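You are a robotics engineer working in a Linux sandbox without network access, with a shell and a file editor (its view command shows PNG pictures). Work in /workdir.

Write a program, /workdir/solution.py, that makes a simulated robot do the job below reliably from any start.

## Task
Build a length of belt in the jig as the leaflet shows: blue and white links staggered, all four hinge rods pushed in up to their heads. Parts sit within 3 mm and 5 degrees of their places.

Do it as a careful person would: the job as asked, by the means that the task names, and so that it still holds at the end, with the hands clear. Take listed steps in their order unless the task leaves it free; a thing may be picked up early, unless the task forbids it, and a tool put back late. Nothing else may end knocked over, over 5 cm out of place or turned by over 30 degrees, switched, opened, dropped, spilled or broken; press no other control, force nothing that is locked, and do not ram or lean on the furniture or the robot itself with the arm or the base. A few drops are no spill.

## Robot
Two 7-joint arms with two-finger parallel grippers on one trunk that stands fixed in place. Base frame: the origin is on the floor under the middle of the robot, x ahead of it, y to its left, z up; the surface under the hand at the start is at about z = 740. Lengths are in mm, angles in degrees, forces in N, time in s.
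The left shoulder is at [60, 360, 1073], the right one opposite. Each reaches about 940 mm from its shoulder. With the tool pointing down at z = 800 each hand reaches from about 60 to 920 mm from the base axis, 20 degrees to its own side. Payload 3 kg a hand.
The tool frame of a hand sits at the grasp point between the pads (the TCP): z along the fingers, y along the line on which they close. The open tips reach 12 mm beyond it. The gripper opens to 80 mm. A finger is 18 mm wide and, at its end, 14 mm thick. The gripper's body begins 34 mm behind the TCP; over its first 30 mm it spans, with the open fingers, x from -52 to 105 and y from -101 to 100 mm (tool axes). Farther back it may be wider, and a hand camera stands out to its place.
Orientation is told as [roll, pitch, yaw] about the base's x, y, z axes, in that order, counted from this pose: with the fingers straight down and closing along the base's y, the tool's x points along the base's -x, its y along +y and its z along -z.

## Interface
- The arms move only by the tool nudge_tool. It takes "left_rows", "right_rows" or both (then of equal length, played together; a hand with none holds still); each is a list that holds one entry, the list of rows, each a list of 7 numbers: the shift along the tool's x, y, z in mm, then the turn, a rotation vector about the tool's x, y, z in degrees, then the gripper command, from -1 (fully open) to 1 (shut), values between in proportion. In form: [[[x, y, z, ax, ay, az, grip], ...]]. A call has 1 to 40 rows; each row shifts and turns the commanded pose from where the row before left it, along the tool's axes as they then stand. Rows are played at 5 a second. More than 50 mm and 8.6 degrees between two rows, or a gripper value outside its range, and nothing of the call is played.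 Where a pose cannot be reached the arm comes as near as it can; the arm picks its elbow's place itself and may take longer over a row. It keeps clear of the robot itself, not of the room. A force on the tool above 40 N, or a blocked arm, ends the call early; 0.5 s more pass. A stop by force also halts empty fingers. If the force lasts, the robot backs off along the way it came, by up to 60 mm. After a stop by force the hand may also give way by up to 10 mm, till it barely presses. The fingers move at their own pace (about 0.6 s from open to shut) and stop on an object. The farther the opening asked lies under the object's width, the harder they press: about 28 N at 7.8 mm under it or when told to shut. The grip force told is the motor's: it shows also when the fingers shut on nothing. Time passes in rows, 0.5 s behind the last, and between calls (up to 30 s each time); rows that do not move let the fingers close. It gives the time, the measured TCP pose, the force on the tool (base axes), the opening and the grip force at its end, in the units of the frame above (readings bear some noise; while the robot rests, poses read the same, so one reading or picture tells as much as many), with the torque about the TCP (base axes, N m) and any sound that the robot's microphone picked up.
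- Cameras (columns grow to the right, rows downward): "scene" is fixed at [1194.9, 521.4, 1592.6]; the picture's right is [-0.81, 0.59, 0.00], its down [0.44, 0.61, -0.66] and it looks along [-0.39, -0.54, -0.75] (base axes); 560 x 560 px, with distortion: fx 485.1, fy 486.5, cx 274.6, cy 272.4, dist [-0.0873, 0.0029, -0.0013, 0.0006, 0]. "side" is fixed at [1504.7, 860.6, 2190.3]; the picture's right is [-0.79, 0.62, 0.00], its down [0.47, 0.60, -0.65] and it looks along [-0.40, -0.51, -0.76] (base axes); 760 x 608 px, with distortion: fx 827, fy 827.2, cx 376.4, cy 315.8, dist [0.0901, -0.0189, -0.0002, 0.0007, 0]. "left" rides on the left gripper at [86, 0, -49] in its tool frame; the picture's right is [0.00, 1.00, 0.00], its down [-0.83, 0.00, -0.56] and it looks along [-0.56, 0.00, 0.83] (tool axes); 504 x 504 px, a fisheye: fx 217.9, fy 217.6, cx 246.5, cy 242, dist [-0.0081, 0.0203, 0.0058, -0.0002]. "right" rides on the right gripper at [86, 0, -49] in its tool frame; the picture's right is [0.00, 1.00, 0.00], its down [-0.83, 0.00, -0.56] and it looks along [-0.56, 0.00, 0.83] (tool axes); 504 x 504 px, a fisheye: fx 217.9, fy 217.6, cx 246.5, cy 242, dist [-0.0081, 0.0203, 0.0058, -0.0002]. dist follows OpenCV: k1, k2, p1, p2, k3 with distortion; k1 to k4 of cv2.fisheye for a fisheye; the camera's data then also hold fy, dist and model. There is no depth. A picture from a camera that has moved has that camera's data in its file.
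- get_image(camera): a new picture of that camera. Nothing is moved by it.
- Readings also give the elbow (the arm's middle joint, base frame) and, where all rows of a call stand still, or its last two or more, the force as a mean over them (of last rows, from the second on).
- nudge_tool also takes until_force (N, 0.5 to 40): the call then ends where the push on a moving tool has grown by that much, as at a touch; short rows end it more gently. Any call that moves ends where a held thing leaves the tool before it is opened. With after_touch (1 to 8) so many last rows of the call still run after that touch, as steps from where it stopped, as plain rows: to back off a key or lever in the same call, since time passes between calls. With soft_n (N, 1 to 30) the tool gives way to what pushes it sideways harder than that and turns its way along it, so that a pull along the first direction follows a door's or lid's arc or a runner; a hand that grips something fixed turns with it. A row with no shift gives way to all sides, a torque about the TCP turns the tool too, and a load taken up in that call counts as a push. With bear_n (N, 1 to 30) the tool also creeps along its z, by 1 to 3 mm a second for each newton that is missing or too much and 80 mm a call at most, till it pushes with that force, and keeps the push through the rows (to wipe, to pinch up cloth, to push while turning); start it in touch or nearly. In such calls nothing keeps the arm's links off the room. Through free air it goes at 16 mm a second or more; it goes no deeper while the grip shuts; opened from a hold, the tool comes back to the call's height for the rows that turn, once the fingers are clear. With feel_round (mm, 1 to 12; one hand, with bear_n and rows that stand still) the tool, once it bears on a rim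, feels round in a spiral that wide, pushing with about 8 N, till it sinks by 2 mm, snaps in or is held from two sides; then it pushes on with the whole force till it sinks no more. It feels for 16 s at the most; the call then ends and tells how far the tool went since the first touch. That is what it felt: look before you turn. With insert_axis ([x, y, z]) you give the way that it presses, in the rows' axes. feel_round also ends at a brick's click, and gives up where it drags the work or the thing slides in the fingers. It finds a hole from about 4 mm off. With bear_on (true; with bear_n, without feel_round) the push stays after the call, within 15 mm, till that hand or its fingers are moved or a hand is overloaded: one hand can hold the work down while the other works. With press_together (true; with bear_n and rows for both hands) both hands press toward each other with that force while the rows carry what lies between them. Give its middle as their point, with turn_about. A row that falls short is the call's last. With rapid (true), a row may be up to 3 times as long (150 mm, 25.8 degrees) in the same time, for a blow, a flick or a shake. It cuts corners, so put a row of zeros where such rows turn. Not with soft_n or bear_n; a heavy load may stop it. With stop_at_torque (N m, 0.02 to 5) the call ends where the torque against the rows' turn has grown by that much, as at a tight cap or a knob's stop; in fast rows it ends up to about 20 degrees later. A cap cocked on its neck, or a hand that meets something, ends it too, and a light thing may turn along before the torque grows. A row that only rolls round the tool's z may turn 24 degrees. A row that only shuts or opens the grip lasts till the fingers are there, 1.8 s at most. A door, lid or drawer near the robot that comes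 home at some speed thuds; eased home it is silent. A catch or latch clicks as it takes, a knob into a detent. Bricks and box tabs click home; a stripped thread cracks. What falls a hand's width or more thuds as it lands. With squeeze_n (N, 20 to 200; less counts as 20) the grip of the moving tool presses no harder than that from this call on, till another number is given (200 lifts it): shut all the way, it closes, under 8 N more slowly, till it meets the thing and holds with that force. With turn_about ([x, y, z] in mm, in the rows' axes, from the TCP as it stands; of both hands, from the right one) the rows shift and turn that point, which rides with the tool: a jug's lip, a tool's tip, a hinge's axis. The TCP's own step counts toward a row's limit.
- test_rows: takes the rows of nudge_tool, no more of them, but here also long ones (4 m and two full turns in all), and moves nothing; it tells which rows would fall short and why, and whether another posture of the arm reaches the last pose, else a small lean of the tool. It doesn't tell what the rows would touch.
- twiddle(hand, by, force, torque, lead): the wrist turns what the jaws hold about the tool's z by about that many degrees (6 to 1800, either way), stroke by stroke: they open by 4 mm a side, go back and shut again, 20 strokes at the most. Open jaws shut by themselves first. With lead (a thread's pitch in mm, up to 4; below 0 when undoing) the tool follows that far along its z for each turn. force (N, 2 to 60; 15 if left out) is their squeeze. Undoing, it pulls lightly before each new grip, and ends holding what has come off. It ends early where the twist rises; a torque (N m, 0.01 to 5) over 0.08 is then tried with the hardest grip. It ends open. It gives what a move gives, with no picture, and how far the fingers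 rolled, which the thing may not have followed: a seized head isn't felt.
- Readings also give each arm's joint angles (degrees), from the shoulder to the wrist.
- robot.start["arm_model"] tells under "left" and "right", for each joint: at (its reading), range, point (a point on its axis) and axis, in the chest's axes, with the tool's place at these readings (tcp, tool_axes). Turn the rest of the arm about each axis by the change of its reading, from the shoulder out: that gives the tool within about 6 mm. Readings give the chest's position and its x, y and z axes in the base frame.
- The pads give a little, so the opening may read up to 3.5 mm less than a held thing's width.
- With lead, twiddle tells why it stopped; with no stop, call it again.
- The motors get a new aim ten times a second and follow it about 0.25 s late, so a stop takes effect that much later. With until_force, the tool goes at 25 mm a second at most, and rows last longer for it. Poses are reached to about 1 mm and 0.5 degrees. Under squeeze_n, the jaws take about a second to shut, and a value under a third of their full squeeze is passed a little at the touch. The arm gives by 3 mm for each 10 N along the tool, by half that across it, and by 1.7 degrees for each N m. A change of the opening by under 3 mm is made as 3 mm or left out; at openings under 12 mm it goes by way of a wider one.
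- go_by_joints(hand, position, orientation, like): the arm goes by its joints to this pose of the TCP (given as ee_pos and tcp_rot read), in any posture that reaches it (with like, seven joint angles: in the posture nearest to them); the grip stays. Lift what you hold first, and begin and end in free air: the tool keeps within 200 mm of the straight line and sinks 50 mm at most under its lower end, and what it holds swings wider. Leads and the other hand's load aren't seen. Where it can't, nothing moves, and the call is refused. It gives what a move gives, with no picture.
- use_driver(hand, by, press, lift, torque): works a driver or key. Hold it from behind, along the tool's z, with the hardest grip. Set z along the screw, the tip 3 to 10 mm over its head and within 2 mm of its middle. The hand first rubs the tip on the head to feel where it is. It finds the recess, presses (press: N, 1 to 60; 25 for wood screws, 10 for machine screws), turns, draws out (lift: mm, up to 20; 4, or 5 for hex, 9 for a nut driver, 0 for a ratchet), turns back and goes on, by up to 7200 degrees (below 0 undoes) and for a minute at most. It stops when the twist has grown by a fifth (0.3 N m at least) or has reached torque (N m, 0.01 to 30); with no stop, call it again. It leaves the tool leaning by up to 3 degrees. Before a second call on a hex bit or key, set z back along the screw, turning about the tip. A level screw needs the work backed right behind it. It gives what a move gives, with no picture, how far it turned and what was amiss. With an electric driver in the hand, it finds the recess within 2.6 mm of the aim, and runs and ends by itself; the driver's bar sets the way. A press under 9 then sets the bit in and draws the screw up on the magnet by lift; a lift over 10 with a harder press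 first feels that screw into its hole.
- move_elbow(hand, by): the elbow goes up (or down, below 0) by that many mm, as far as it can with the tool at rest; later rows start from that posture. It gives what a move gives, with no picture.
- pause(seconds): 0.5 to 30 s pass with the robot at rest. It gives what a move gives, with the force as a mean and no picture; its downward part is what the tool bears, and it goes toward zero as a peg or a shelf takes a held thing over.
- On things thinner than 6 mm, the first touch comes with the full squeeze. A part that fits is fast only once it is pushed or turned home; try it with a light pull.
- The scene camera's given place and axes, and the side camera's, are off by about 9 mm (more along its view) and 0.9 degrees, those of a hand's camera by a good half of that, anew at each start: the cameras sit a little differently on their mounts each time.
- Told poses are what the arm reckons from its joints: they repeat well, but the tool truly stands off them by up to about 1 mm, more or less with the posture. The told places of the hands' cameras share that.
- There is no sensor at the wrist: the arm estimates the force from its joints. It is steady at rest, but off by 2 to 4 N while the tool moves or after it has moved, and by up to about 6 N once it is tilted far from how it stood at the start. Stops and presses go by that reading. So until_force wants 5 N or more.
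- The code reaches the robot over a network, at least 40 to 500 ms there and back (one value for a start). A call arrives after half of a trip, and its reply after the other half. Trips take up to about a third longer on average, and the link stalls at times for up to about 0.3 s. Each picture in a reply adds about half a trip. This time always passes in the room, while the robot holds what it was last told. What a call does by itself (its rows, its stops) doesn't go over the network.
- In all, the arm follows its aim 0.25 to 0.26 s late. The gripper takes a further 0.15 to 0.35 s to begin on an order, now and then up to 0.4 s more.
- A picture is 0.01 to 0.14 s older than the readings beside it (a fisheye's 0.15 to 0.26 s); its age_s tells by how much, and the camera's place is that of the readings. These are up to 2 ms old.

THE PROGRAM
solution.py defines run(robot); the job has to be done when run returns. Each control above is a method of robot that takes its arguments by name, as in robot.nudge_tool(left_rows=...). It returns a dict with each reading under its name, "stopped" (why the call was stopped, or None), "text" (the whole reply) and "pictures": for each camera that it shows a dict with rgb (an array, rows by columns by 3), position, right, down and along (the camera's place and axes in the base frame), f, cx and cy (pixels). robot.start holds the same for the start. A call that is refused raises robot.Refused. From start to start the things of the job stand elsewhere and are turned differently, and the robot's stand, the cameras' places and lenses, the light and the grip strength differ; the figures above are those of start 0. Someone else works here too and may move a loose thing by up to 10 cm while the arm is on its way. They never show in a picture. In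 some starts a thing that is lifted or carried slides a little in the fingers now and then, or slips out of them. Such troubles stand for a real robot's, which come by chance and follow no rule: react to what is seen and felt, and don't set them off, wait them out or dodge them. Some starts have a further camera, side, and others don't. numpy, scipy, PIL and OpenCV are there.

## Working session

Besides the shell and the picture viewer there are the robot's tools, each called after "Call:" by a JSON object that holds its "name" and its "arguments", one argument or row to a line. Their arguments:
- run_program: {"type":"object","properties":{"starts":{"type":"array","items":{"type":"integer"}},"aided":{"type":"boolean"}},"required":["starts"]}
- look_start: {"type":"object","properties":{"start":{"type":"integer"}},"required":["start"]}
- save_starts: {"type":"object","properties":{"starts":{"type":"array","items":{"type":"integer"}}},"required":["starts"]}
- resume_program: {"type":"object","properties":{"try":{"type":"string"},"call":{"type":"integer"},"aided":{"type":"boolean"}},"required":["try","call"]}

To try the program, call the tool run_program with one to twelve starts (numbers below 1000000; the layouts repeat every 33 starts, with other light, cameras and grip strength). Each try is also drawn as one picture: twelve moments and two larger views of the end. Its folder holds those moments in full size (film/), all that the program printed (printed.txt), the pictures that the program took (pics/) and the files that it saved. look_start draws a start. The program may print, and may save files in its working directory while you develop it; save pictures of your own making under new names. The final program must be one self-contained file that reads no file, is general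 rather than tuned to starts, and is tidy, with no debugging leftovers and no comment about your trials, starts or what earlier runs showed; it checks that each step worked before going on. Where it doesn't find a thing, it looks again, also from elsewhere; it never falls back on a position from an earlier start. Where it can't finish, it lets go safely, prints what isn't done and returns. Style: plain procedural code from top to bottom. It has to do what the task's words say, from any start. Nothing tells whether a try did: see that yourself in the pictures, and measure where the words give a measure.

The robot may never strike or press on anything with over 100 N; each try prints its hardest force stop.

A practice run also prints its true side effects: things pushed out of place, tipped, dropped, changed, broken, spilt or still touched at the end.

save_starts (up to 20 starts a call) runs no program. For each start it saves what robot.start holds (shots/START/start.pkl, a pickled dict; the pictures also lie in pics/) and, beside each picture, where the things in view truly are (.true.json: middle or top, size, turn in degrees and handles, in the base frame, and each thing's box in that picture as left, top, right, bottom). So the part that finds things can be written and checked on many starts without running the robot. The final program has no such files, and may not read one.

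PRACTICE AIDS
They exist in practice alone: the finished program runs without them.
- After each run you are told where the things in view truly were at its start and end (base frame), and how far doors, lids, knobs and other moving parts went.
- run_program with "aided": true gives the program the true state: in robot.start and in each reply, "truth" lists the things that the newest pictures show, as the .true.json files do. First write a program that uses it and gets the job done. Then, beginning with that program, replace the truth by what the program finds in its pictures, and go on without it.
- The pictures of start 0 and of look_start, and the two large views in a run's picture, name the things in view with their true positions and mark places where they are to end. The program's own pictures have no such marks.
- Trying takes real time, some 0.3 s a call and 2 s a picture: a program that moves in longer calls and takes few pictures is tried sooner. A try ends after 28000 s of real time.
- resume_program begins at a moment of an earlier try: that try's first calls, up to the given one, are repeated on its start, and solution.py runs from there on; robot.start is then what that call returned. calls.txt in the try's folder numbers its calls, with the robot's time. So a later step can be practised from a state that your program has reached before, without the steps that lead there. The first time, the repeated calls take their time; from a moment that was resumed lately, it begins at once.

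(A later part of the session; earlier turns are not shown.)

```bash
cd /workdir/dev; cat p3_robot.py
```

```text
# ---------------------------------------------------------------- moving the hands

LOW_THINGS = np.array([[0, 0, 1, -TABLE - 28]])     # a part may lie anywhere on the bench
TALL_THINGS = np.array([[0, 0, 1, -TABLE - 270]])   # and the leaflet may stand anywhere, till it is found


def measured(cell, hand):
    pose = frame(cell.reading[hand + "_ee_pos"])
    pose[:3, :3] = Rotation.from_euler("xyz", cell.reading[hand + "_tcp_rot"], degrees=True).as_matrix()
    return pose @ DOWN


def apart(a, b):
    """The distance between two poses; a degree counts as a millimetre."""
    return max(norm(a[:3, 3] - b[:3, 3]), norm(turn_of(inv(a) @ b)))


def play(cell, hand, poses, still=2, **limits):
    """Takes the hand through the poses, one a row; tells whether nothing stopped it."""
    poses = np.array([cell.aim[hand], *poses])
    rows = [[*step[:3, 3], *turn_of(step)] for step in inv(poses[:-1]) @ poses[1:]] + [[0] * 6] * still
    rows = [[float(value) for value in row] + [1 - cell.opening[hand] / 40] for row in rows]
    for first in range(0, len(rows), 40):
        cell.reading = cell.robot.nudge_tool(**{hand + "_rows": [rows[first:first + 40]]}, **limits)
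        if cell.reading["stopped"] or "out of reach" in cell.reading["text"]:  #DBG
            log(cell, hand, "STOP", (cell.reading["stopped"] or "out of reach")[:70], measured(cell, hand)[:3, 3], poses[-1][:3, 3], cell.reading[hand + "_wrist_force"])  #DBG
        if cell.reading["stopped"]:
            cell.aim[hand] = measured(cell, hand)
            return False
    fell_short = "out of reach" in cell.reading["text"] and apart(poses[-1], measured(cell, hand)) > 3
    cell.aim[hand] = measured(cell, hand) if fell_short else poses[-1]
    return True


def line(cell, hand, goal, step):
    change = inv(cell.aim[hand]) @ goal
    shift, turn = change[:3, 3], turn_of(change)
    count = int(max(norm(shift) / step, norm(turn) / min(step, 6))) + 1
    return [cell.aim[hand] @ frame(shift * k / count, turn * k / count) for k in range(1, count + 1)]


def move(cell, hand, goal, step=15, still=2):
    return play(cell, hand, line(cell, hand, goal, step), still)


def rise(cell, hand, height):
    return move(cell, hand, raised(cell.aim[hand], height), 8, 0)


def creep(cell, hand, goal, force=8, step=3):
    """A slow, straight move that ends at a touch; gives the distance that is left."""
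    play(cell, hand, line(cell, hand, goal, step), 1, until_force=force)
    return norm(goal[:3, 3] - measured(cell, hand)[:3, 3])


def settle(cell, hand, goal, tolerance=0.3):
    """Brings the measured pose onto the goal, against the friction of the joints; tells whether it came close."""
    going = move(cell, hand, goal)
    for repeat in range(5):
        error = inv(measured(cell, hand)) @ goal
        if not (going and tolerance < apart(error, frame()) < 8):
            break
        going = move(cell, hand, cell.aim[hand] @ frame(0.8 * error[:3, 3], 0.8 * turn_of(error)), still=1)
    log(cell, hand, "settled", repeat, measured(cell, hand)[:3, 3] - goal[:3, 3], turn_of(measured(cell, hand) @ inv(goal)), "aim", cell.aim[hand][:3, 3] - goal[:3, 3])  #DBG
    close = going and apart(measured(cell, hand), goal) < 1.5
    cell.aim[hand] = goal if close else measured(cell, hand)
    return close


def set_fingers(cell, hand, opening):
    """Opens or shuts the fingers; gives the opening that they come to."""
    cell.opening[hand] = opening
    play(cell, hand, [], 4)
    return cell.reading[hand + "_opening"]


def holding(cell, hand):
    return cell.opening[hand] == 0 and cell.reading[hand + "_opening"] > 2.5


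def fixtures(cell):
    """What stays where it is: the jig, the leaflet, the belt so far, the rods in it and the rod rest."""
    belt = [(LINK_PLACES[k][0], cell.jig @ flat(*LINK_PLACES[k][1:], 0)) for k in cell.laid]
    rods = [("rod", cell.jig @ flat(ROD_HOME + gap, y, 7)) for y, gap in cell.gaps.items()]
    return [("jig", cell.jig), ("leaflet", cell.leaflet)] + belt + rods + cell.rests


def obstacles(cell, but=None):
    if cell.leaflet is None:
        return [TALL_THINGS]
    return solids_of(fixtures(cell) + [(part.kind, part.pose) for part in cell.loose if part is not but])


def follow(cell, hand, poses, angles, solids, carried):
    """Goes along a route by the joints, in strides as long as are clear; tells whether nothing stopped it."""
    here = 0
    while here < len(poses) - 1:
        for there in range(min(here + 16, len(poses) - 1), here, -1):
            if lift_needed(hand, np.linspace(angles[here], angles[there], 3 * (there - here)), solids, carried).max() < 2:
                break
        turns = Rotation.from_matrix((poses[there] @ DOWN)[:3, :3]).as_euler("xyz", degrees=True)
        try:
            cell.reading = cell.robot.go_by_joints(hand=hand, position=poses[there, :3, 3].tolist(),
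                                                   orientation=turns.tolist(), like=angles[there].tolist())
            cell.aim[hand] = measured(cell, hand) if cell.reading["stopped"] else poses[there]
            log(cell, hand, "  stride", here, there, len(poses) - 1, measured(cell, hand)[:3, 3] - poses[there, :3, 3], np.array(cell.reading[hand + "_joint angles"]) - angles[there], ("STOP " + cell.reading["stopped"][:70]) if cell.reading["stopped"] else "")  #DBG
        except cell.robot.Refused:
            import sys; log(cell, hand, "  REFUSED", here, there, poses[there, :3, 3], angles[there], str(sys.exc_info()[1])[:160])  #DBG
            play(cell, hand, [*line(cell, hand, poses[here], 15), *poses[here + 1:there + 1]], 0)
        if cell.reading["stopped"]:
            return False
        here = there
    return True


def travel(cell, hand, goal, work=(), part=None):
    """Brings the hand to the goal, or as low over it as is clear; tells whether nothing stopped it.

    The other hand makes way, and the elbow is set for the poses of the work with the part.
    """
    other = HANDS[hand == "left"]
    if apart(goal, parking(hand)) > 1:
        park(cell, other)
    half, held = cell.opening[hand] / 2 + 17, part if holding(cell, hand) else None
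    carried = [box(-10, 10, -half, half, -10, 12)] + ([place(inv(held.grip), UNDERSIDES[held.kind])] if held else [])
    solids = obstacles(cell, held) + [LOW_THINGS]
    swing = min(SWINGS, key=lambda swing: effort(hand, work or [goal], obstacles(cell, part), [swing]).max())
    ends = np.array([cell.reading[hand + "_joint angles"], joints_for(hand, goal[None], swing)[0][0]])
    lift = max(lift_needed(hand, ends, solids, carried)[1], 0)
    for berth in (16, 8, 0):
        if lift_needed(hand, ends, widened(solids, berth)[:2], carried).max() < 50:
            break
    solids = widened(solids, berth)
    poses, angles = route(hand, station(hand, cell.aim[hand], ends[0]), station(hand, goal, ends[1]), solids, carried)
    log(cell, hand, "travel", goal[:3, 3], yaw_of(goal), "rows", len(poses), "top", poses[:, 2, 3].max(), "swing", swing, "lift", lift, "berth", berth)  #DBG
    return (move(cell, hand, poses[0], 12, 0) and follow(cell, hand, poses, angles, solids, carried)
            and move(cell, hand, raised(goal, min(lift, poses[-1, 2, 3] - goal[2, 3]))))


def parking(hand):
    return tool_at(430, 500 * SIDE[hand], TABLE + 330, -15 * SIDE[hand])


def park(cell, hand):
    for repeat in range(3):
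        if apart(cell.aim[hand], parking(hand)) > 20:
            travel(cell, hand, parking(hand))


# ---------------------------------------------------------------- looking

OVERVIEWS = [(500, 290, 0), (770, 230, 0), (420, 180, -100), (640, 450, 0), (700, 170, -130), (400, 480, 60)]


def camera_pose(picture):
    pose = frame(picture["position"])
    pose[:3, :3] = Rotation.from_matrix(np.array([picture[key] for key in ("right", "down", "along")]).T).as_matrix()
    return pose


def view_of(cell, hand, picture):
    tool = measured(cell, hand)
    return dict(picture, image=picture["rgb"].astype(np.float32), hand=hand, tool=tool, eye=tool @ cell.mount[hand],
                gripper=gripper_planes(cell.reading[hand + "_opening"]), fields={})


def look(cell, hand):
    view = view_of(cell, hand, cell.robot.get_image(camera=hand)["pictures"][hand])
    keep(cell, view)  #DBG
    return view


def vantage(cell, hand, point, height, twist):
    """A pose within reach from which the hand's camera sees the point from about this height."""
    yaw, towards = heading_of(hand, point) + SIDE[hand] * twist, np.r_[unit((shoulder_of(hand) - point)[:2]), 0]
    choices = list(itertools.product((0, 20, -20, 40, -40), (0, 15), (0, 25, 50, 80, 120, 180), (0, 50, 120, 200)))
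    poses = np.array([tool_at(*(point + back * towards + (0, 0, up)), yaw + turn, pitch)
                      for turn, pitch, back, up in choices]) @ frame((0.65 * height - 86, 0, 49 - height))
    angles, misses = joints_for(hand, poses, 0)
    costs = np.minimum(strain(hand, angles, misses), 500) + misses + abs(np.array(choices)) @ (0.5, 0.5, 0.6, 1)
    costs += 4 * np.maximum(lift_needed(hand, angles, obstacles(cell), [box(-10, 10, -57, 57, 0, 12)]) + 30, 0)
    return poses[costs.argmin()]


def look_at(cell, hand, point, height, twist=-40):
    cell.opening[hand] = 80
    travel(cell, hand, vantage(cell, hand, point, height, twist))
    return look(cell, hand)


def overview(cell, hand, x, y, yaw):
    """A picture from high over the bench, where nothing is in the hand's way."""
    cell.opening[hand] = 80
    travel(cell, hand, tool_at(x, SIDE[hand] * y, TABLE + 325, SIDE[hand] * yaw))
    return look(cell, hand)


def screens(cell, but=None):
    """The fixed things that may hide a part."""
    return [(kind, pose) for kind, pose in fixtures(cell) if kind in SHAPES and (but is None or apart(pose, but) > 10)]


def jig_in(cell, view, others=()):
    """The jig's pose as this picture shows it, if it shows enough of it; else its known pose."""
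    others = screens(cell, cell.jig) + list(others)
    pose, quality = max((fit([view], "jig", raised(cell.jig, height), (2, 2, 1.5, 0.2, 0.2, 0.4), others)
                         for height in (0, -1.5, 1.5)), key=lambda entry: entry[1])
    mark(cell, view, "jig", pose)  #DBG
    log(cell, view["hand"], "  jig", (inv(cell.jig) @ pose)[:3, 3], turn_of(inv(cell.jig) @ pose), quality)  #DBG
    return pose if quality > 0.4 else cell.jig


def calibrate(cell, views, doubt):
    """Finds how the cameras sit on the hands and where the jig is, from pictures of the jig."""
    sightings, others, freedom = [], [("leaflet", cell.leaflet)], (5, 5, 5, 1, 1, 2)
    for view in views:
        pose, quality = max((best_fit([view], "jig", [raised(cell.jig, height)], 1.5 * doubt, others, freedom)
                             for height in np.linspace(-doubt, doubt, 9)), key=lambda entry: entry[1])
        pose, quality = fit([view], "jig", pose, freedom, others)
        log(cell, view["hand"], "sighting", pose[:3, 3], quality)  #DBG
        if quality > 0.4 and in_sight(view, place(pose, SHAPES["jig"]["points"]), others).mean() > 0.6:
            sightings.append((view, inv(view["eye"]) @ pose))

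    def unpack(values):
        mounts = {hand: cell.told_mount[hand] @ frame(*change)
                  for hand, change in zip(HANDS, values[:12].reshape(2, 2, 3))}
        return mounts, flat(values[12], values[13], TABLE + JIG_HEIGHT, values[14])

    def errors(values):
        mounts, jig = unpack(values)
        terms = [values[:12] / np.tile((5, 5, 5, 0.5, 0.5, 0.5), 2)]
        for view, seen in sightings:
            miss, far = inv(jig) @ view["tool"] @ mounts[view["hand"]] @ seen, (norm(seen[:3, 3]) / 300) ** 2
            terms += [miss[:3, 3] / (0.4 + 0.5 * far), turn_of(miss) / (0.12 + 0.12 * far)]
        return np.concatenate(terms)

    solution = least_squares(errors, np.r_[np.zeros(12), cell.jig[:2, 3], yaw_of(cell.jig)], loss="soft_l1")
    cell.mount, cell.jig = unpack(solution.x)
    log(cell, "", "calibrated", solution.x, "rms", np.sqrt(np.mean(solution.fun[12:] ** 2)))  #DBG
    for view in views:
        view["eye"] = view["tool"] @ cell.mount[view["hand"]]


def overlaps(a, b):
    """Whether two finds take up the same room, so that only one of them can be real."""
    cores = [place(part.pose, [(-x, 0, 0) for x in range(0, 160, 10)] if part.kind == "rod" else
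                   [(x, 0, 7) for x in np.linspace(-1, 1, 7) * (12.5 * CELLS[part.kind] - 15)]) for part in (a, b)]
    return norm((cores[0][:, None] - cores[1])[..., :2], axis=2).min() < (14 if "rod" in (a.kind, b.kind) else 32)


def lacking(cell):
    """The kinds of part of which fewer are known than are still needed."""
    needed = [kind for k, (kind, _, _) in enumerate(LINK_PLACES) if k not in cell.laid]
    needed += ["rod" for y in HINGES if y not in cell.gaps]
    known = [part.kind for part in cell.loose]
    return [kind for kind in ("blue", "rod", "white") if known.count(kind) < needed.count(kind)]


def take_stock(cell, views):
    """Adds the lacking parts that these pictures show on the bench to those that are known."""
    for kind in lacking(cell):
        finds, others = [], screens(cell)
        for view in views:
            found = find_rods(view, others) if kind == "rod" else find_links(view, kind, TABLE, others)
            finds += [(quality - norm(pose[:3, 3] - view["eye"][:3, 3]) / 2000, pose) for pose, quality in found]
        for score, pose in sorted(finds, key=lambda find: -find[0]):
            part = SimpleNamespace(kind=kind, pose=pose, score=score, misses=0)
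            doubted = [other for other in cell.doubted if other.kind == kind and apart(other.pose, pose) < 10]
            if (kind in lacking(cell) and not doubted and not any(overlaps(part, known) for known in cell.loose)
                    and room_at(solids_of(fixtures(cell)[:2]), pose[:3, 3] + (0, 0, 3)) > 3):
                cell.loose.append(part)
                log(cell, "", "found", kind, pose[:3, 3], yaw_of(pose), score)  #DBG


def survey(cell, overviews=OVERVIEWS):
    """Looks over the bench, from one place after another, till no part is lacking."""
    for first, hand in itertools.product(range(0, len(overviews), 2), HANDS):
        for x, y, yaw in overviews[first:first + 2]:
            if lacking(cell):
                take_stock(cell, [overview(cell, hand, x, y, yaw)])


def get_bearings(cell):
    """Finds the jig and the leaflet, calibrates the cameras and finds the parts; tells whether the jig was found."""
    views = [view_of(cell, hand, cell.reading["pictures"][hand]) for hand in HANDS]
    for first in range(0, len(OVERVIEWS), 2):
        views += [overview(cell, hand, *spot) for hand in HANDS for spot in OVERVIEWS[first:first + 2]]
        jig, quality = find_jig(views)
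        if quality > 0.4:
            break
    else:
        return False
    cell.jig = flat(*jig[:2, 3], TABLE + JIG_HEIGHT, yaw_of(jig))
    cell.leaflet, score = find_leaflet(views, cell.jig)
    log(cell, "", "jig", jig[:3, 3], yaw_of(jig), quality, "leaflet", cell.leaflet[:3, 3], yaw_of(cell.leaflet), score)  #DBG
    close = [look_at(cell, hand, cell.jig[:3, 3], 150, twist) for hand in HANDS[::-1] for twist in (60, -40, -140)]
    for doubt in (16, 4):
        calibrate(cell, views + close, doubt)
    cell.leaflet, score = find_leaflet(views, cell.jig)
    log(cell, "", "leaflet", cell.leaflet[:3, 3], yaw_of(cell.leaflet), score)  #DBG
    take_stock(cell, views[2:] + close[1::3])
    survey(cell, OVERVIEWS[2:])
    cell.rests = [("rest", part.pose) for part in cell.loose if part.kind == "rod" and on_rest(part.pose)]
    return True
```

```bash
cd /workdir/dev; cat p4_task.py; cat p9_debug.py
```

```text
# ---------------------------------------------------------------- handling the parts

GRIP_WIDTHS = {"blue": (3.5, 9), "white": (3.5, 9), "rod": (9, 13.5)}   # what the fingers read on a rib or a head


def forget(cell, part):
    cell.loose = [other for other in cell.loose if other is not part]


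def surroundings(cell, but=None):
    return screens(cell) + [(part.kind, part.pose) for part in cell.loose if part is not but]


def find_again(cell, hand, part):
    """Looks for a part that is not where it was: nearby from three sides, then all over the bench."""
    log(cell, hand, "FIND AGAIN", part.kind, part.pose[:3, 3])  #DBG
    forget(cell, part)
    middle, views = place(part.pose, BOUNDS[part.kind].mean(0)), []
    for twist in (-40, -130, 50):
        if part.kind in lacking(cell):
            views.append(look_at(cell, hand, np.r_[middle[:2], TABLE], 190, twist))
            take_stock(cell, views[-1:])
    survey(cell)


def close_fit(cell, view, part):
    """The pose of a loose part in a close picture, and the quality of the fit."""
    others, rod = surroundings(cell, part), part.kind == "rod"
    poses = [part.pose @ flat(0, 0, 0, turn) for turn in (0, -4, 4, -8, 8)]
    if rod:
        poses += [pose @ flat(8 - ROD_TIP, 0, 0, 180) for pose in poses]
    level = best_fit([view], part.kind, poses, 12 if rod else 28, others, ROLLING if rod else LEVEL)
    aslant = fit([view], part.kind, level[0], TUMBLING if rod else LOOSE, others)
    mark(cell, view, part.kind, (aslant if level[1] < min(0.55, aslant[1] - 0.1) else level)[0])  #DBG
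    log(cell, view["hand"], "close", part.kind, level[0][:3, 3], yaw_of(level[0]), "moved", apart(level[0], part.pose), level[1], "aslant", (inv(level[0]) @ aslant[0])[:3, 3], turn_of(inv(level[0]) @ aslant[0]), aslant[1])  #DBG
    return aslant if level[1] < min(0.55, aslant[1] - 0.1) else level


def let_go(cell, hand, opening):
    set_fingers(cell, hand, opening)
    rise(cell, hand, 45)


def pick_up(cell, part, plan):
    """Looks at the part from just above it and grips it; tells whether the hand holds it."""
    hand = plan.hand
    cell.opening[hand] = max(plan.opening, 44)
    part.misses += 1
    if not travel(cell, hand, raised(plan.start @ plan.grip, 45), [plan.start @ plan.grip], part):
        return False
    pose, quality = close_fit(cell, look(cell, hand), part)
    if quality < 0.5 or part.misses > 4:
        cell.doubted.append(part)
        find_again(cell, hand, part)
        return False
    start, shifted, part.pose = pose @ inv(part.pose) @ plan.start, apart(pose, part.pose), pose
    if shifted > 10:
        return False
    cell.opening[hand] = plan.opening
    settle(cell, hand, start @ flat(0, 0, 19) @ plan.grip, 0.7)
    left = creep(cell, hand, start @ plan.grip)
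    log(cell, hand, "down", left, measured(cell, hand)[:3, 3] - (start @ plan.grip)[:3, 3])  #DBG
    if left < 3.5 and GRIP_WIDTHS[part.kind][0] < set_fingers(cell, hand, 0) < GRIP_WIDTHS[part.kind][1]:
        log(cell, hand, "gripped", cell.reading[hand + "_opening"], cell.reading[hand + "_grasp_force"], cell.reading[hand + "_wrist_force"])  #DBG
        part.grip, part.misses = plan.hold, 0
        return True
    log(cell, hand, "MISSED", cell.reading[hand + "_opening"])  #DBG
    MISSED.append(start @ plan.grip)
    let_go(cell, hand, plan.opening)
    return False


def carry(cell, hand, part, goal, work):
    """Carries the held part to the goal, or as low over it as is clear; tells whether it got there."""
    for repeat in range(3):
        if holding(cell, hand):
            if travel(cell, hand, goal @ part.grip, [pose @ part.grip for pose in work], part):
                return holding(cell, hand)
            set_fingers(cell, hand, 0)
    return False


def see_in_hand(cell, view, part):
    """Measures how the part sits in the fingers, for it may have slid; tells whether it is seen there."""
    pose = view["tool"] @ inv(part.grip)
    if part.kind == "rod":
        view = dict(view, gripper=gripper_planes(18))
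        near = fit([view], "rod", pose, (3, 1, 2, 0.01, 2, 0.7))
        poses = [pose @ frame((0, 0, up), (0, tip, 0)) for up in (-8, -4, 0, 4) for tip in range(-12, 13)]
        far = best_fit([view], "rod", poses, 9, (), (3, 1, 3, 0.01, 3, 0.7), 8)
    else:
        near = fit([view], part.kind, pose, (3, 1.5, 2, 1.5, 3, 1.5))
        poses = [pose @ frame((0, 0, rib), (0, tip, 0)) @ flat(0, 0, -21) for rib in (21, 17) for tip in range(-24, 25, 4)]
        far = near if near[1] > 0.6 else best_fit([view], part.kind, poses, 14, (), LOOSE, 5)
    found, quality = far if far[1] > near[1] + 0.1 else near
    mark(cell, view, part.kind, found)  #DBG
    log(cell, view["hand"], "in hand", part.kind, (inv(pose) @ found)[:3, 3], turn_of(inv(pose) @ found), near[1], far[1])  #DBG
    if quality > 0.35:
        part.grip = inv(found) @ view["tool"]
    return quality > 0.35 and holding(cell, view["hand"])


def set_down(cell, hand, part, spot):
    """Sets the held part down on this spot; where it has got elsewhere, it is looked for."""
    if carry(cell, hand, part, raised(spot, 36), [spot]):
        see_in_hand(cell, look(cell, hand), part)
        settle(cell, hand, raised(spot, 12) @ part.grip, 1)
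    if holding(cell, hand):
        creep(cell, hand, raised(cell.aim[hand], (spot @ part.grip)[2, 3] - 1 - cell.aim[hand][2, 3]))
    part.pose = measured(cell, hand) @ inv(part.grip)
    placed = holding(cell, hand) and apart(part.pose, spot) < 4
    log(cell, hand, "set down" if placed else "LOST", part.kind, part.pose[:3, 3], place(inv(cell.jig), part.pose[:3, 3]))  #DBG
    let_go(cell, hand, 30)
    if placed:
        part.pose = spot
    else:
        find_again(cell, hand, part)


# ---------------------------------------------------------------- the links

def lay_link(cell, hand, part, end):
    """Lowers the held link into the jig, steering by the link and the jig in one picture; tells whether it is in."""
    if not carry(cell, hand, part, raised(end, 36), [end]):
        return False
    for attempt in range(8):
        view = look(cell, hand)
        if not see_in_hand(cell, view, part):
            break
        jig = jig_in(cell, view, [(part.kind, view["tool"] @ inv(part.grip))])
        goal = jig @ inv(cell.jig) @ end @ part.grip
        off = apart(view["tool"], raised(goal, 18))
        if off > 6:
            move(cell, hand, raised(goal, max(view["tool"][2, 3] - goal[2, 3], 18)), still=0)
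        if settle(cell, hand, raised(goal, 18)) and off < 2:
            creep(cell, hand, raised(goal, -0.6), 7, 2)
            log(cell, hand, "lowered", measured(cell, hand)[:3, 3] - goal[:3, 3], cell.reading[hand + "_wrist_force"])  #DBG
            if holding(cell, hand) and measured(cell, hand)[2, 3] - goal[2, 3] < 2:
                let_go(cell, hand, 18)
                return True
            move(cell, hand, raised(goal, 18), 5)
    return False


def seated(cell, view, jig, k):
    """Whether the picture shows a link lying properly in place k."""
    kind, x, y = LINK_PLACES[k]
    goal = jig @ flat(x, y, 0)
    pose, quality = fit([view], kind, goal, (2, 2, 2, 2, 2, 2), screens(cell, goal))
    error = inv(goal) @ pose
    mark(cell, view, kind, pose)  #DBG
    log(cell, view["hand"], "SEAT", k, error[:3, 3], turn_of(error), quality)  #DBG
    return quality > 0.45 and norm(error[:3, 3]) < 2.8 and norm(turn_of(error)) < 4


def check_links(cell, hand, places, twists):
    """Looks at laid links from one side after another; one that is not seen in its place counts as loose again."""
    for twist in twists:
        if places:
            middle = place(cell.jig, [(*LINK_PLACES[k][1:], 14) for k in places]).mean(0)
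            view = look_at(cell, hand, middle, 130, twist) if twist else look(cell, hand)
            jig = jig_in(cell, view)
            places = [k for k in places if not seated(cell, view, jig, k)]
    for k in places:
        cell.laid.remove(k)
        kind, x, y = LINK_PLACES[k]
        find_again(cell, hand, SimpleNamespace(kind=kind, pose=cell.jig @ flat(x, y, 0)))


def choose_link(cell, k):
    """The link to handle next and its plan; one that lies awkwardly is first brought to a better spot."""
    kind, x, y = LINK_PLACES[k]
    goal, solids = cell.jig @ flat(x, y, 0), obstacles(cell)
    links = [part for part in cell.loose if part.kind in CELLS]
    fallen = [part for part in links if part.pose[2, 3] > TABLE + 3]
    for part in fallen or links:
        if fallen and part.kind != kind or plan_transfers([part.pose], part.pose, solids)[0].cost > 140:
            plan = plan_fetch(part.kind, part.pose, cell.jig, cell.jig, obstacles(cell, part))
            if plan.cost < np.inf:
                return part, plan
    links = [part for part in fallen or links if part.kind == kind]
    *plans, ideal = plan_transfers([part.pose for part in links] + [goal], goal, solids)
    for part, plan in sorted(zip(links, plans), key=lambda pair: pair[1].cost + 5 * pair[0].misses - 20 * pair[0].score):
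        if plan.cost > ideal.cost + 50:
            plan = cheapest([plan, plan_fetch(kind, part.pose, goal, cell.jig, obstacles(cell, part))])
        if plan.cost < np.inf:
            return part, plan
    return None, None


def lay_next_link(cell):
    """One go at the first empty place; tells whether there was a link to try."""
    k = min(set(range(len(LINK_PLACES))) - set(cell.laid))
    part, plan = choose_link(cell, k)
    if part is None:
        return False
    hand = plan.hand
    log(cell, hand, "PLAN", k, part.kind, part.pose[:3, 3], "cost", plan.cost, turn_of(plan.grip @ DOWN), plan.grip[0, 3], "to", plan.end[:3, 3])  #DBG
    if not pick_up(cell, part, plan):
        return True
    if plan.end[2, 3] < TABLE + JIG_HEIGHT / 2:
        set_down(cell, hand, part, plan.end)
    elif lay_link(cell, hand, part, plan.end):
        forget(cell, part)
        cell.laid.append(k)
        check_links(cell, hand, [k], (None, -40, -130))
        if len(cell.laid) == len(LINK_PLACES):
            check_links(cell, hand, list(cell.laid), (-40, -130, 50))
    else:
        solids, link = obstacles(cell, part), measured(cell, hand) @ inv(part.grip)
        spots = free_spots(part.kind, link, plan.end, cell.jig, solids)
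        set_down(cell, hand, part, best_spot(hand, measured(cell, hand), part.grip, spots, solids)[0])
    return True


# ---------------------------------------------------------------- the rods

# Where a rod's tip butts against a knuckle, the rod is tried again, turned by these angles about its head.
PECKS = [(0, 0), (0, 0), (-1, 0), (1, 0), (0, 1), (0, -1), (-1, 1), (-1, -1), (1, 1), (1, -1), (-2, 0), (2, 0)]


def line_up(cell, hand, part, hinge):
    """Sets the held rod on the hinge line, its tip just before the belt; gives that line as the camera sees it."""
    for repeat in range(5):
        view = look(cell, hand)
        if not see_in_hand(cell, view, part):
            return None
        seen = jig_in(cell, view) @ inv(cell.jig) @ hinge
        tip = place(inv(seen) @ view["tool"] @ inv(part.grip), (-ROD_TIP, 0, 0))
        log(cell, hand, "tip", tip)  #DBG
        if tip[0] > 8:
            move(cell, hand, seen @ flat(ROD_TIP + tip[0], 0, 0) @ part.grip, still=0)
        settle(cell, hand, seen @ flat(ROD_TIP, 0, 0) @ part.grip, 0.4)
        if norm(tip) < 2:
            break
    return seen


def thread_rod(cell, hand, part, hinge):
    """Feeds the held rod along the hinge line till the fingers come to the jig; gives how far it still sticks out."""
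    if not carry(cell, hand, part, hinge @ flat(ROD_TIP + 18, 0, 0), [hinge @ flat(x, 0, 0) for x in THREADING]):
        return None
    gap, seen = ROD_TIP, hinge
    for count, peck in enumerate(PECKS):
        if gap == ROD_TIP:
            seen = line_up(cell, hand, part, hinge)
        if seen is None or not holding(cell, hand):
            break
        grip, last = frame(turn=(0, *peck)) @ part.grip, 21 - part.grip[0, 3]
        settle(cell, hand, seen @ flat(gap, 0, 0) @ grip, 0.4)
        for goal, force, step in ((ROD_TIP - 22, 9, 2), (last, 12 + 2 * min(count, 7), 3)):
            if goal < gap:
                gap = goal + creep(cell, hand, seen @ flat(goal, 0, 0) @ grip, force, step)
                log(cell, hand, "threading", peck, goal, gap, cell.reading[hand + "_wrist_force"])  #DBG
            if gap > goal + 3:
                break
        if gap < last + 3 and holding(cell, hand):
            return gap
        gap = min(gap + 12, ROD_TIP)
        move(cell, hand, seen @ flat(gap, 0, 0) @ grip, 4)
    if holding(cell, hand) and gap < ROD_TIP:
        move(cell, hand, seen @ flat(ROD_TIP, 0, 0) @ part.grip, 5)
    return None


def measure_rod(cell, hand, y):
    """Looks how far the rod at this hinge sticks out, and notes it; tells whether there is one."""
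    head = place(cell.jig, (ROD_HOME + cell.gaps.pop(y, 60), y, 7))
    for twist in (None, -40, -130, 50):
        view = look_at(cell, hand, head, 120, twist) if twist else look(cell, hand)
        hinge = jig_in(cell, view) @ flat(ROD_HOME, y, 7)
        poses = [hinge @ flat(gap, 0, 0) for gap in np.arange(-4, ROD_TIP - 15, 3)]
        pose, quality = best_fit([view], "rod", poses, 1, screens(cell), (5, 1, 1, 0.01, 0.5, 0.5), 5)
        mark(cell, view, "rod", pose)  #DBG
        log(cell, hand, "ROD GAP", y, (inv(hinge) @ pose)[:3, 3], quality)  #DBG
        if quality > 0.45:
            cell.gaps[y] = (inv(hinge) @ pose)[0, 3]
            return True
    return False


def start_rod(cell, y):
    """One go at putting a rod into this hinge; tells whether there was a rod to try."""
    hinge = cell.jig @ flat(ROD_HOME, y, 7)
    plan = plan_rod([part for part in cell.loose if part.kind == "rod"], hinge, obstacles(cell))
    if plan.cost == np.inf:
        return False
    hand, part, cell.last_hand = plan.hand, plan.part, plan.hand
    log(cell, hand, "PLAN ROD", y, part.pose[:3, 3], plan.cost, "roll", turn_of(inv(hinge) @ plan.end)[0], turn_of(HALF_TURN @ plan.grip @ DOWN))  #DBG
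    if not pick_up(cell, part, plan):
        return True
    gap = thread_rod(cell, hand, part, plan.end)
    if gap is None and holding(cell, hand):
        set_down(cell, hand, part, part.pose)
        return True
    part.pose = measured(cell, hand) @ inv(part.grip)
    forget(cell, part)
    set_fingers(cell, hand, 24)
    if gap is None:
        rise(cell, hand, 45)
        if not (abs(place(inv(hinge), part.pose[:3, 3]))[1:].max() < 5 and measure_rod(cell, hand, y)):
            find_again(cell, hand, part)
    else:
        move(cell, hand, frame(25 * hinge[:3, 0]) @ cell.aim[hand], 8)
        cell.gaps[y] = gap
    return True


def push_rod(cell, y):
    """Pushes on the head of the rod in this hinge with the shut fingers; tells whether there was a way to try."""
    hinge, gap = cell.jig @ flat(ROD_HOME, y, 7), cell.gaps[y]
    plan = plan_push(hinge, gap, obstacles(cell), cell.last_hand)
    if plan.cost == np.inf or cell.pushes[y] == 5:
        return False
    hand, behind, cell.last_hand = plan.hand, hinge @ flat(gap + 12, 0, 0) @ plan.grip, plan.hand
    cell.opening[hand] = 0
    if travel(cell, hand, behind, [behind, hinge @ plan.grip]):
        settle(cell, hand, behind, 0.7)
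        left = creep(cell, hand, hinge @ flat(-6, 0, 0) @ plan.grip, 12 + 5 * cell.pushes[y], 2)
        log(cell, hand, "pushed", left - 6, cell.reading[hand + "_wrist_force"])  #DBG
        cell.gaps[y] = max(left - 6, 0)
        move(cell, hand, frame(15 * hinge[:3, 0]) @ cell.aim[hand], 5, 0)
        rise(cell, hand, 45)
    cell.pushes[y] += 1
    for other in HINGES if len(cell.gaps) == len(HINGES) else [y]:
        head = cell.jig @ flat(ROD_HOME + cell.gaps[other], other, 7)
        if not measure_rod(cell, hand, other):
            find_again(cell, hand, SimpleNamespace(kind="rod", pose=head))
    return True


# ---------------------------------------------------------------- the job

def open_hinges(cell):
    return [y for y in HINGES if cell.gaps.get(y, ROD_TIP) > 1]


def try_next_step(cell):
    """One go at the first of the leaflet's steps that is not done; tells whether there was a way to try it."""
    if len(cell.laid) < len(LINK_PLACES):
        return lay_next_link(cell)
    y = open_hinges(cell)[0]
    return push_rod(cell, y) if y in cell.gaps else start_rod(cell, y)


def build_belt(cell):
    """Works through the steps; one that didn't work comes up again, and when it is stuck it surveys the bench anew."""
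    surveys = 0
    for attempt in range(60):
        if not open_hinges(cell) or surveys > 3:
            return
        if not try_next_step(cell):
            cell.loose, cell.doubted, surveys = [], [], surveys + 1
            survey(cell)


def stand_clear(cell):
    """Lowers and lets go of whatever a hand still holds, and parks both hands."""
    for hand in HANDS:
        if holding(cell, hand):
            creep(cell, hand, raised(cell.aim[hand], TABLE + 13 - cell.aim[hand][2, 3]))
            let_go(cell, hand, 30)
    for hand in HANDS:
        park(cell, hand)


def run(robot):
    ARMS.update({hand: read_arm(robot.start, hand) for hand in HANDS})
    cell = SimpleNamespace(robot=robot, reading=robot.start, opening=dict.fromkeys(HANDS, 80), last_hand=HANDS[0],
                           jig=None, leaflet=None, rests=[], loose=[], doubted=[], laid=[], gaps={},
                           pushes=dict.fromkeys(HINGES, 0))
    cell.aim = {hand: measured(cell, hand) for hand in HANDS}
    cell.told_mount = {hand: inv(cell.aim[hand]) @ camera_pose(robot.start["pictures"][hand]) for hand in HANDS}
    cell.mount = dict(cell.told_mount)
    try:
        if get_bearings(cell):
            build_belt(cell)
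        else:
            print("Not done: the jig was not found.")
    except robot.Refused as refusal:
        print("Given up, for the robot refused a move:", refusal)
    stand_clear(cell)
    for k, (kind, _, _) in enumerate(LINK_PLACES):
        if k not in cell.laid:
            print(f"Not done: the {kind} link of row {k // 2 + 1} is not in its place.")
    for y in open_hinges(cell):
        print(f"Not done: the rod behind row {HINGES.index(y) + 1} is not pushed home.")


import pickle, time, traceback
KEPT = []
T0 = time.time()
LOG = open("log.txt", "w") if __name__ != "offline" else None
CALLS = []


class Spy:
    def __init__(self, robot):
        self.inner, self.start, self.Refused = robot, robot.start, robot.Refused

    def __getattr__(self, name):
        def call(**arguments):
            reply = getattr(self.inner, name)(**arguments)
            CALLS.append((name, arguments, {k: v for k, v in reply.items() if k != "pictures"}))
            for text in reply["text"].split("\n"):
                if any(word in text for word in ("leant", "thud", "blocked", "left the", "sound", "click", "knock")):
                    print(f"{reply['clock']:.0f}s call {len(CALLS)} NOTE", text[:200], file=LOG, flush=True)
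            return reply
        return call


def log(cell, hand, *items):
    def show(v):
        if isinstance(v, (float, np.floating)): return f"{v:.2f}"
        if isinstance(v, np.ndarray): return "[" + " ".join(f"{x:.1f}" for x in v.ravel()) + "]"
        return str(v)
    print(f"{cell.reading['clock']:.0f}s c{len(CALLS)} #{len(KEPT)} {hand[:1]}", *map(show, items), file=LOG, flush=True)


def keep(cell, view):
    view["number"] = len(KEPT)
    KEPT.append(dict({k: v for k, v in view.items() if k not in ("image", "fields")}, marks=[], laid=list(cell.laid), jig=cell.jig, leaflet=cell.leaflet, clock=cell.reading["clock"]))


def mark(cell, view, kind, pose):
    KEPT[view["number"]]["marks"].append((kind, pose))


inner_run = run


def run(robot):
    try:
        inner_run(Spy(robot))
    finally:
        print("real time", round(time.time() - T0), "cpu", round(time.process_time()))
        pickle.dump(KEPT, open("views.pkl", "wb"))
        pickle.dump(({k: v for k, v in robot.start.items() if k != "pictures"}, CALLS), open("calls.pkl", "wb"))
```

```bash
cd /workdir/runs; ls; grep -n -E "PLAN 3|SEAT 3|lowered|in hand|  jig|settled|STOP" 013_start112/log.txt | awk -F: '$1>60 && $1<260' | head -70 | cut -c1-200
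```

```text
003_start4
004_start4
005_start4
006_start33
006_start34
006_start35
007_start4
008_start6
009_start0
009_start6
010_start36
010_start40
010_start41
010_start49
010_start52
010_start60
010_start67
010_start68
011_start0
012_start69
012_start73
012_start76
012_start81
012_start82
012_start85
012_start93
012_start96
013_start102
013_start104
013_start106
013_start110
013_start112
013_start113
013_start116
013_start119
013_start122
013_start124
013_start126
013_start99
78:116s c62 #11 r settled 0 [-0.4 -0.3 -0.4] [-0.0 0.0 -0.0] aim [0.0 -0.0 0.0]
85:127s c70 #12 r in hand blue [0.0 0.0 -0.1] [-0.4 0.1 -0.3] 0.70 0.70
86:127s c70 #12 r   jig [0.5 -0.0 -0.3] [0.1 0.1 -0.0] 0.70
87:135s c77 #12 r settled 4 [0.1 -0.3 -0.1] [0.1 -0.3 0.0] aim [0.1 -0.4 -0.2]
88:135s c78 #13 r in hand blue [-0.0 0.0 -0.0] [-0.1 0.0 0.1] 0.73 0.73
89:135s c78 #13 r   jig [0.3 -0.0 -0.1] [0.0 0.1 -0.1] 0.76
90:142s c84 #13 r settled 4 [0.1 0.4 0.6] [0.2 0.1 -0.4] aim [-0.4 0.2 0.6]
91:144s c85 #13 r lowered [-0.1 0.1 0.3] [0.1, 0.7, 1.1]
92:148s c88 #14 r   jig [0.6 -0.0 -0.3] [-0.1 0.0 -0.1] 0.69
102:164s c98 #15 l settled 0 [0.5 0.1 0.2] [0.1 -0.2 0.2] aim [-0.0 0.0 0.0]
108:174s c105 #16 l in hand white [-0.1 0.1 0.5] [-0.2 0.2 -0.2] 0.85 0.85
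109:174s c105 #16 l   jig [0.1 0.4 0.1] [0.1 0.0 0.0] 0.81
110:182s c112 #16 l settled 4 [-0.4 -0.3 -0.1] [0.0 0.0 0.0] aim [-0.0 -0.2 0.2]
111:182s c113 #17 l in hand white [-0.2 0.2 -0.0] [0.3 0.6 0.2] 0.81 0.81
112:182s c113 #17 l   jig [0.1 0.4 0.1] [0.1 -0.0 0.0] 0.87
113:189s c119 #17 l settled 4 [-0.2 -0.5 0.6] [0.2 -0.1 0.2] aim [-0.2 -0.2 0.0]
114:192s c120 #17 l lowered [-0.1 -0.4 0.2] [0.0, 1.8, 2.7]
115:195s c123 #18 l   jig [-0.1 0.1 0.1] [0.1 0.0 0.0] 0.81
121:204s c128 #19 l settled 0 [0.2 -0.1 -0.0] [-0.0 0.1 -0.1] aim [0.0 -0.0 -0.0]
127:214s c135 #20 l in hand white [-0.3 0.1 -3.3] [-0.2 -0.2 -0.2] 0.40 0.86
128:214s c135 #20 l   jig [-0.1 0.1 -0.1] [-0.1 0.0 -0.0] 0.93
129:222s c142 #20 l settled 4 [0.3 -0.7 0.2] [-0.0 0.3 -0.0] aim [0.1 -0.4 -0.3]
130:222s c143 #21 l in hand white [-0.0 0.0 -0.1] [0.1 0.3 -0.1] 0.85 0.85
131:222s c143 #21 l   jig [-0.2 0.1 0.5] [-0.1 -0.0 0.1] 0.91
132:229s c149 #21 l settled 4 [0.1 0.3 0.7] [-0.3 -0.0 0.3] aim [0.1 0.3 0.7]
133:232s c150 #21 l lowered [0.2 0.2 0.2] [1.5, 1.3, 2.9]
134:236s c153 #22 l   jig [-0.2 0.1 -0.2] [-0.1 -0.1 0.0] 0.90
136:236s c153 #22 l PLAN 3 blue [687.9 414.7 740.0] cost 14.26 [0.0 0.0 0.0] 0.00 to [670.9 -45.2 770.0]
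141:245s c159 #23 l settled 0 [-0.0 0.1 0.1] [-0.0 -0.2 0.3] aim [0.0 -0.0 0.0]
147:255s c166 #24 l in hand blue [-0.5 -0.1 -0.0] [-0.3 0.1 -0.2] 0.76 0.76
148:255s c166 #24 l   jig [-0.0 0.5 0.3] [0.0 0.0 0.0] 0.83
149:262s c173 #24 l settled 4 [0.2 -0.1 0.3] [0.1 0.3 -0.0] aim [0.0 0.4 0.3]
150:262s c174 #25 l in hand blue [0.0 0.0 -0.2] [0.0 0.1 0.0] 0.73 0.73
151:262s c174 #25 l   jig [-0.0 0.3 0.3] [0.1 -0.1 -0.0] 0.87
152:266s c177 #25 l settled 2 [-0.2 0.0 0.1] [-0.2 0.1 0.0] aim [0.2 -0.2 0.0]
153:269s c178 #25 l lowered [0.2 -0.2 -0.1] [0.0, 1.7, 3.4]
154:272s c181 #26 l   jig [0.1 0.6 0.1] [0.0 -0.0 0.0] 0.84
155:272s c181 #26 l SEAT 3 [-1.0 -0.3 1.1] [0.2 0.7 0.0] 0.33
158:277s c185 #27 l   jig [-0.1 0.7 0.1] [-0.0 0.1 -0.0] 0.83
159:277s c185 #27 l SEAT 3 [-0.6 -0.9 1.1] [0.5 0.6 0.2] 0.39
162:282s c189 #28 l   jig [0.1 -0.1 0.1] [0.1 0.1 0.0] 0.73
163:282s c189 #28 l SEAT 3 [-0.3 0.3 1.0] [1.3 1.0 -0.2] 0.32
213:398s c272 #43 l PLAN 3 blue [704.7 152.5 740.0] cost 15.09 [0.0 0.0 0.0] 0.00 to [670.9 -45.2 770.0]
220:415s c281 #44 l settled 0 [-0.3 0.5 -0.1] [-0.0 0.0 -0.2] aim [0.0 0.0 -0.0]
227:426s c289 #45 l in hand blue [-0.4 0.1 -3.2] [0.1 0.1 -0.1] 0.34 0.78
228:426s c289 #45 l   jig [0.1 0.6 0.1] [0.1 0.0 0.0] 0.83
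229:429s c291 #45 l settled 0 [1.8 -0.8 9.5] [0.2 -0.4 0.0] aim [0.0 -0.0 -0.0]
230:429s c292 #46 l in hand blue [0.1 -0.1 0.5] [-0.2 -0.2 -0.1] 0.74 0.74
231:429s c292 #46 l   jig [0.0 0.7 0.2] [0.1 0.0 0.0] 0.83
232:431s c294 #46 l settled 0 [1.5 -0.8 9.9] [-0.6 -0.3 -0.1] aim [0.0 -0.0 0.0]
233:431s c295 #47 l in hand blue [-0.3 -0.1 0.1] [-0.1 0.7 -0.2] 0.75 0.75
234:431s c295 #47 l   jig [0.0 0.6 0.2] [0.1 -0.0 -0.0] 0.85
235:434s c297 #47 l STOP stopped in row 3 (left hand): the force on the tool passed its limit a [674.0 -47.2 824.3] [671.4 -45.5 818.6] [2.0, 2.7, 1.5]
236:434s c297 #47 l settled 0 [2.6 -1.7 5.7] [-0.0 -0.5 -0.1] aim [2.6 -1.7 5.7]
237:434s c298 #48 l in hand blue [-0.2 0.3 4.0] [0.4 0.0 0.2] 0.29 0.74
238:434s c298 #48 l   jig [0.2 0.4 0.0] [0.1 -0.1 -0.0] 0.84
239:436s c300 #48 l settled 0 [0.2 -0.4 9.9] [0.0 -0.3 0.1] aim [0.0 -0.0 0.0]
240:436s c301 #49 l in hand blue [-0.2 -0.1 0.0] [-0.3 0.2 0.0] 0.76 0.76
241:436s c301 #49 l   jig [0.1 0.3 0.1] [0.1 -0.1 -0.0] 0.84
242:439s c303 #49 l settled 0 [1.3 -1.0 10.0] [0.2 -0.3 0.3] aim [0.0 -0.0 0.0]
243:439s c304 #50 l in hand blue [0.0 -0.0 -0.0] [-0.0 0.0 -0.0] 0.74 0.74
244:439s c304 #50 l   jig [0.1 0.4 0.2] [0.0 -0.1 0.0] 0.84
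245:441s c306 #50 l STOP stopped in row 2 (left hand): the force on the tool passed its limit a [673.1 -46.8 824.6] [671.2 -45.7 814.6] [0.4, 2.3, 5.5]
246:441s c306 #50 l settled 0 [1.9 -1.1 10.0] [0.2 -0.2 0.3] aim [1.9 -1.1 10.0]
247:441s c307 #51 l in hand blue [0.1 0.0 -0.1] [0.0 -0.0 0.0] 0.74 0.74
248:441s c307 #51 l   jig [-0.1 0.2 0.4] [0.1 0.0 0.1] 0.85
249:443s c309 #51 l settled 0 [1.4 -0.9 9.6] [-0.1 -0.5 -0.1] aim [0.0 0.0 0.0]
250:443s c310 #52 l in hand blue [-0.1 -0.0 -0.0] [0.0 0.2 0.1] 0.73 0.73
251:443s c310 #52 l   jig [-0.0 0.5 0.2] [0.1 -0.0 0.0] 0.85
252:446s c312 #52 l settled 0 [1.1 -0.9 9.7] [0.2 -0.3 0.0] aim [-0.0 0.0 0.0]
```

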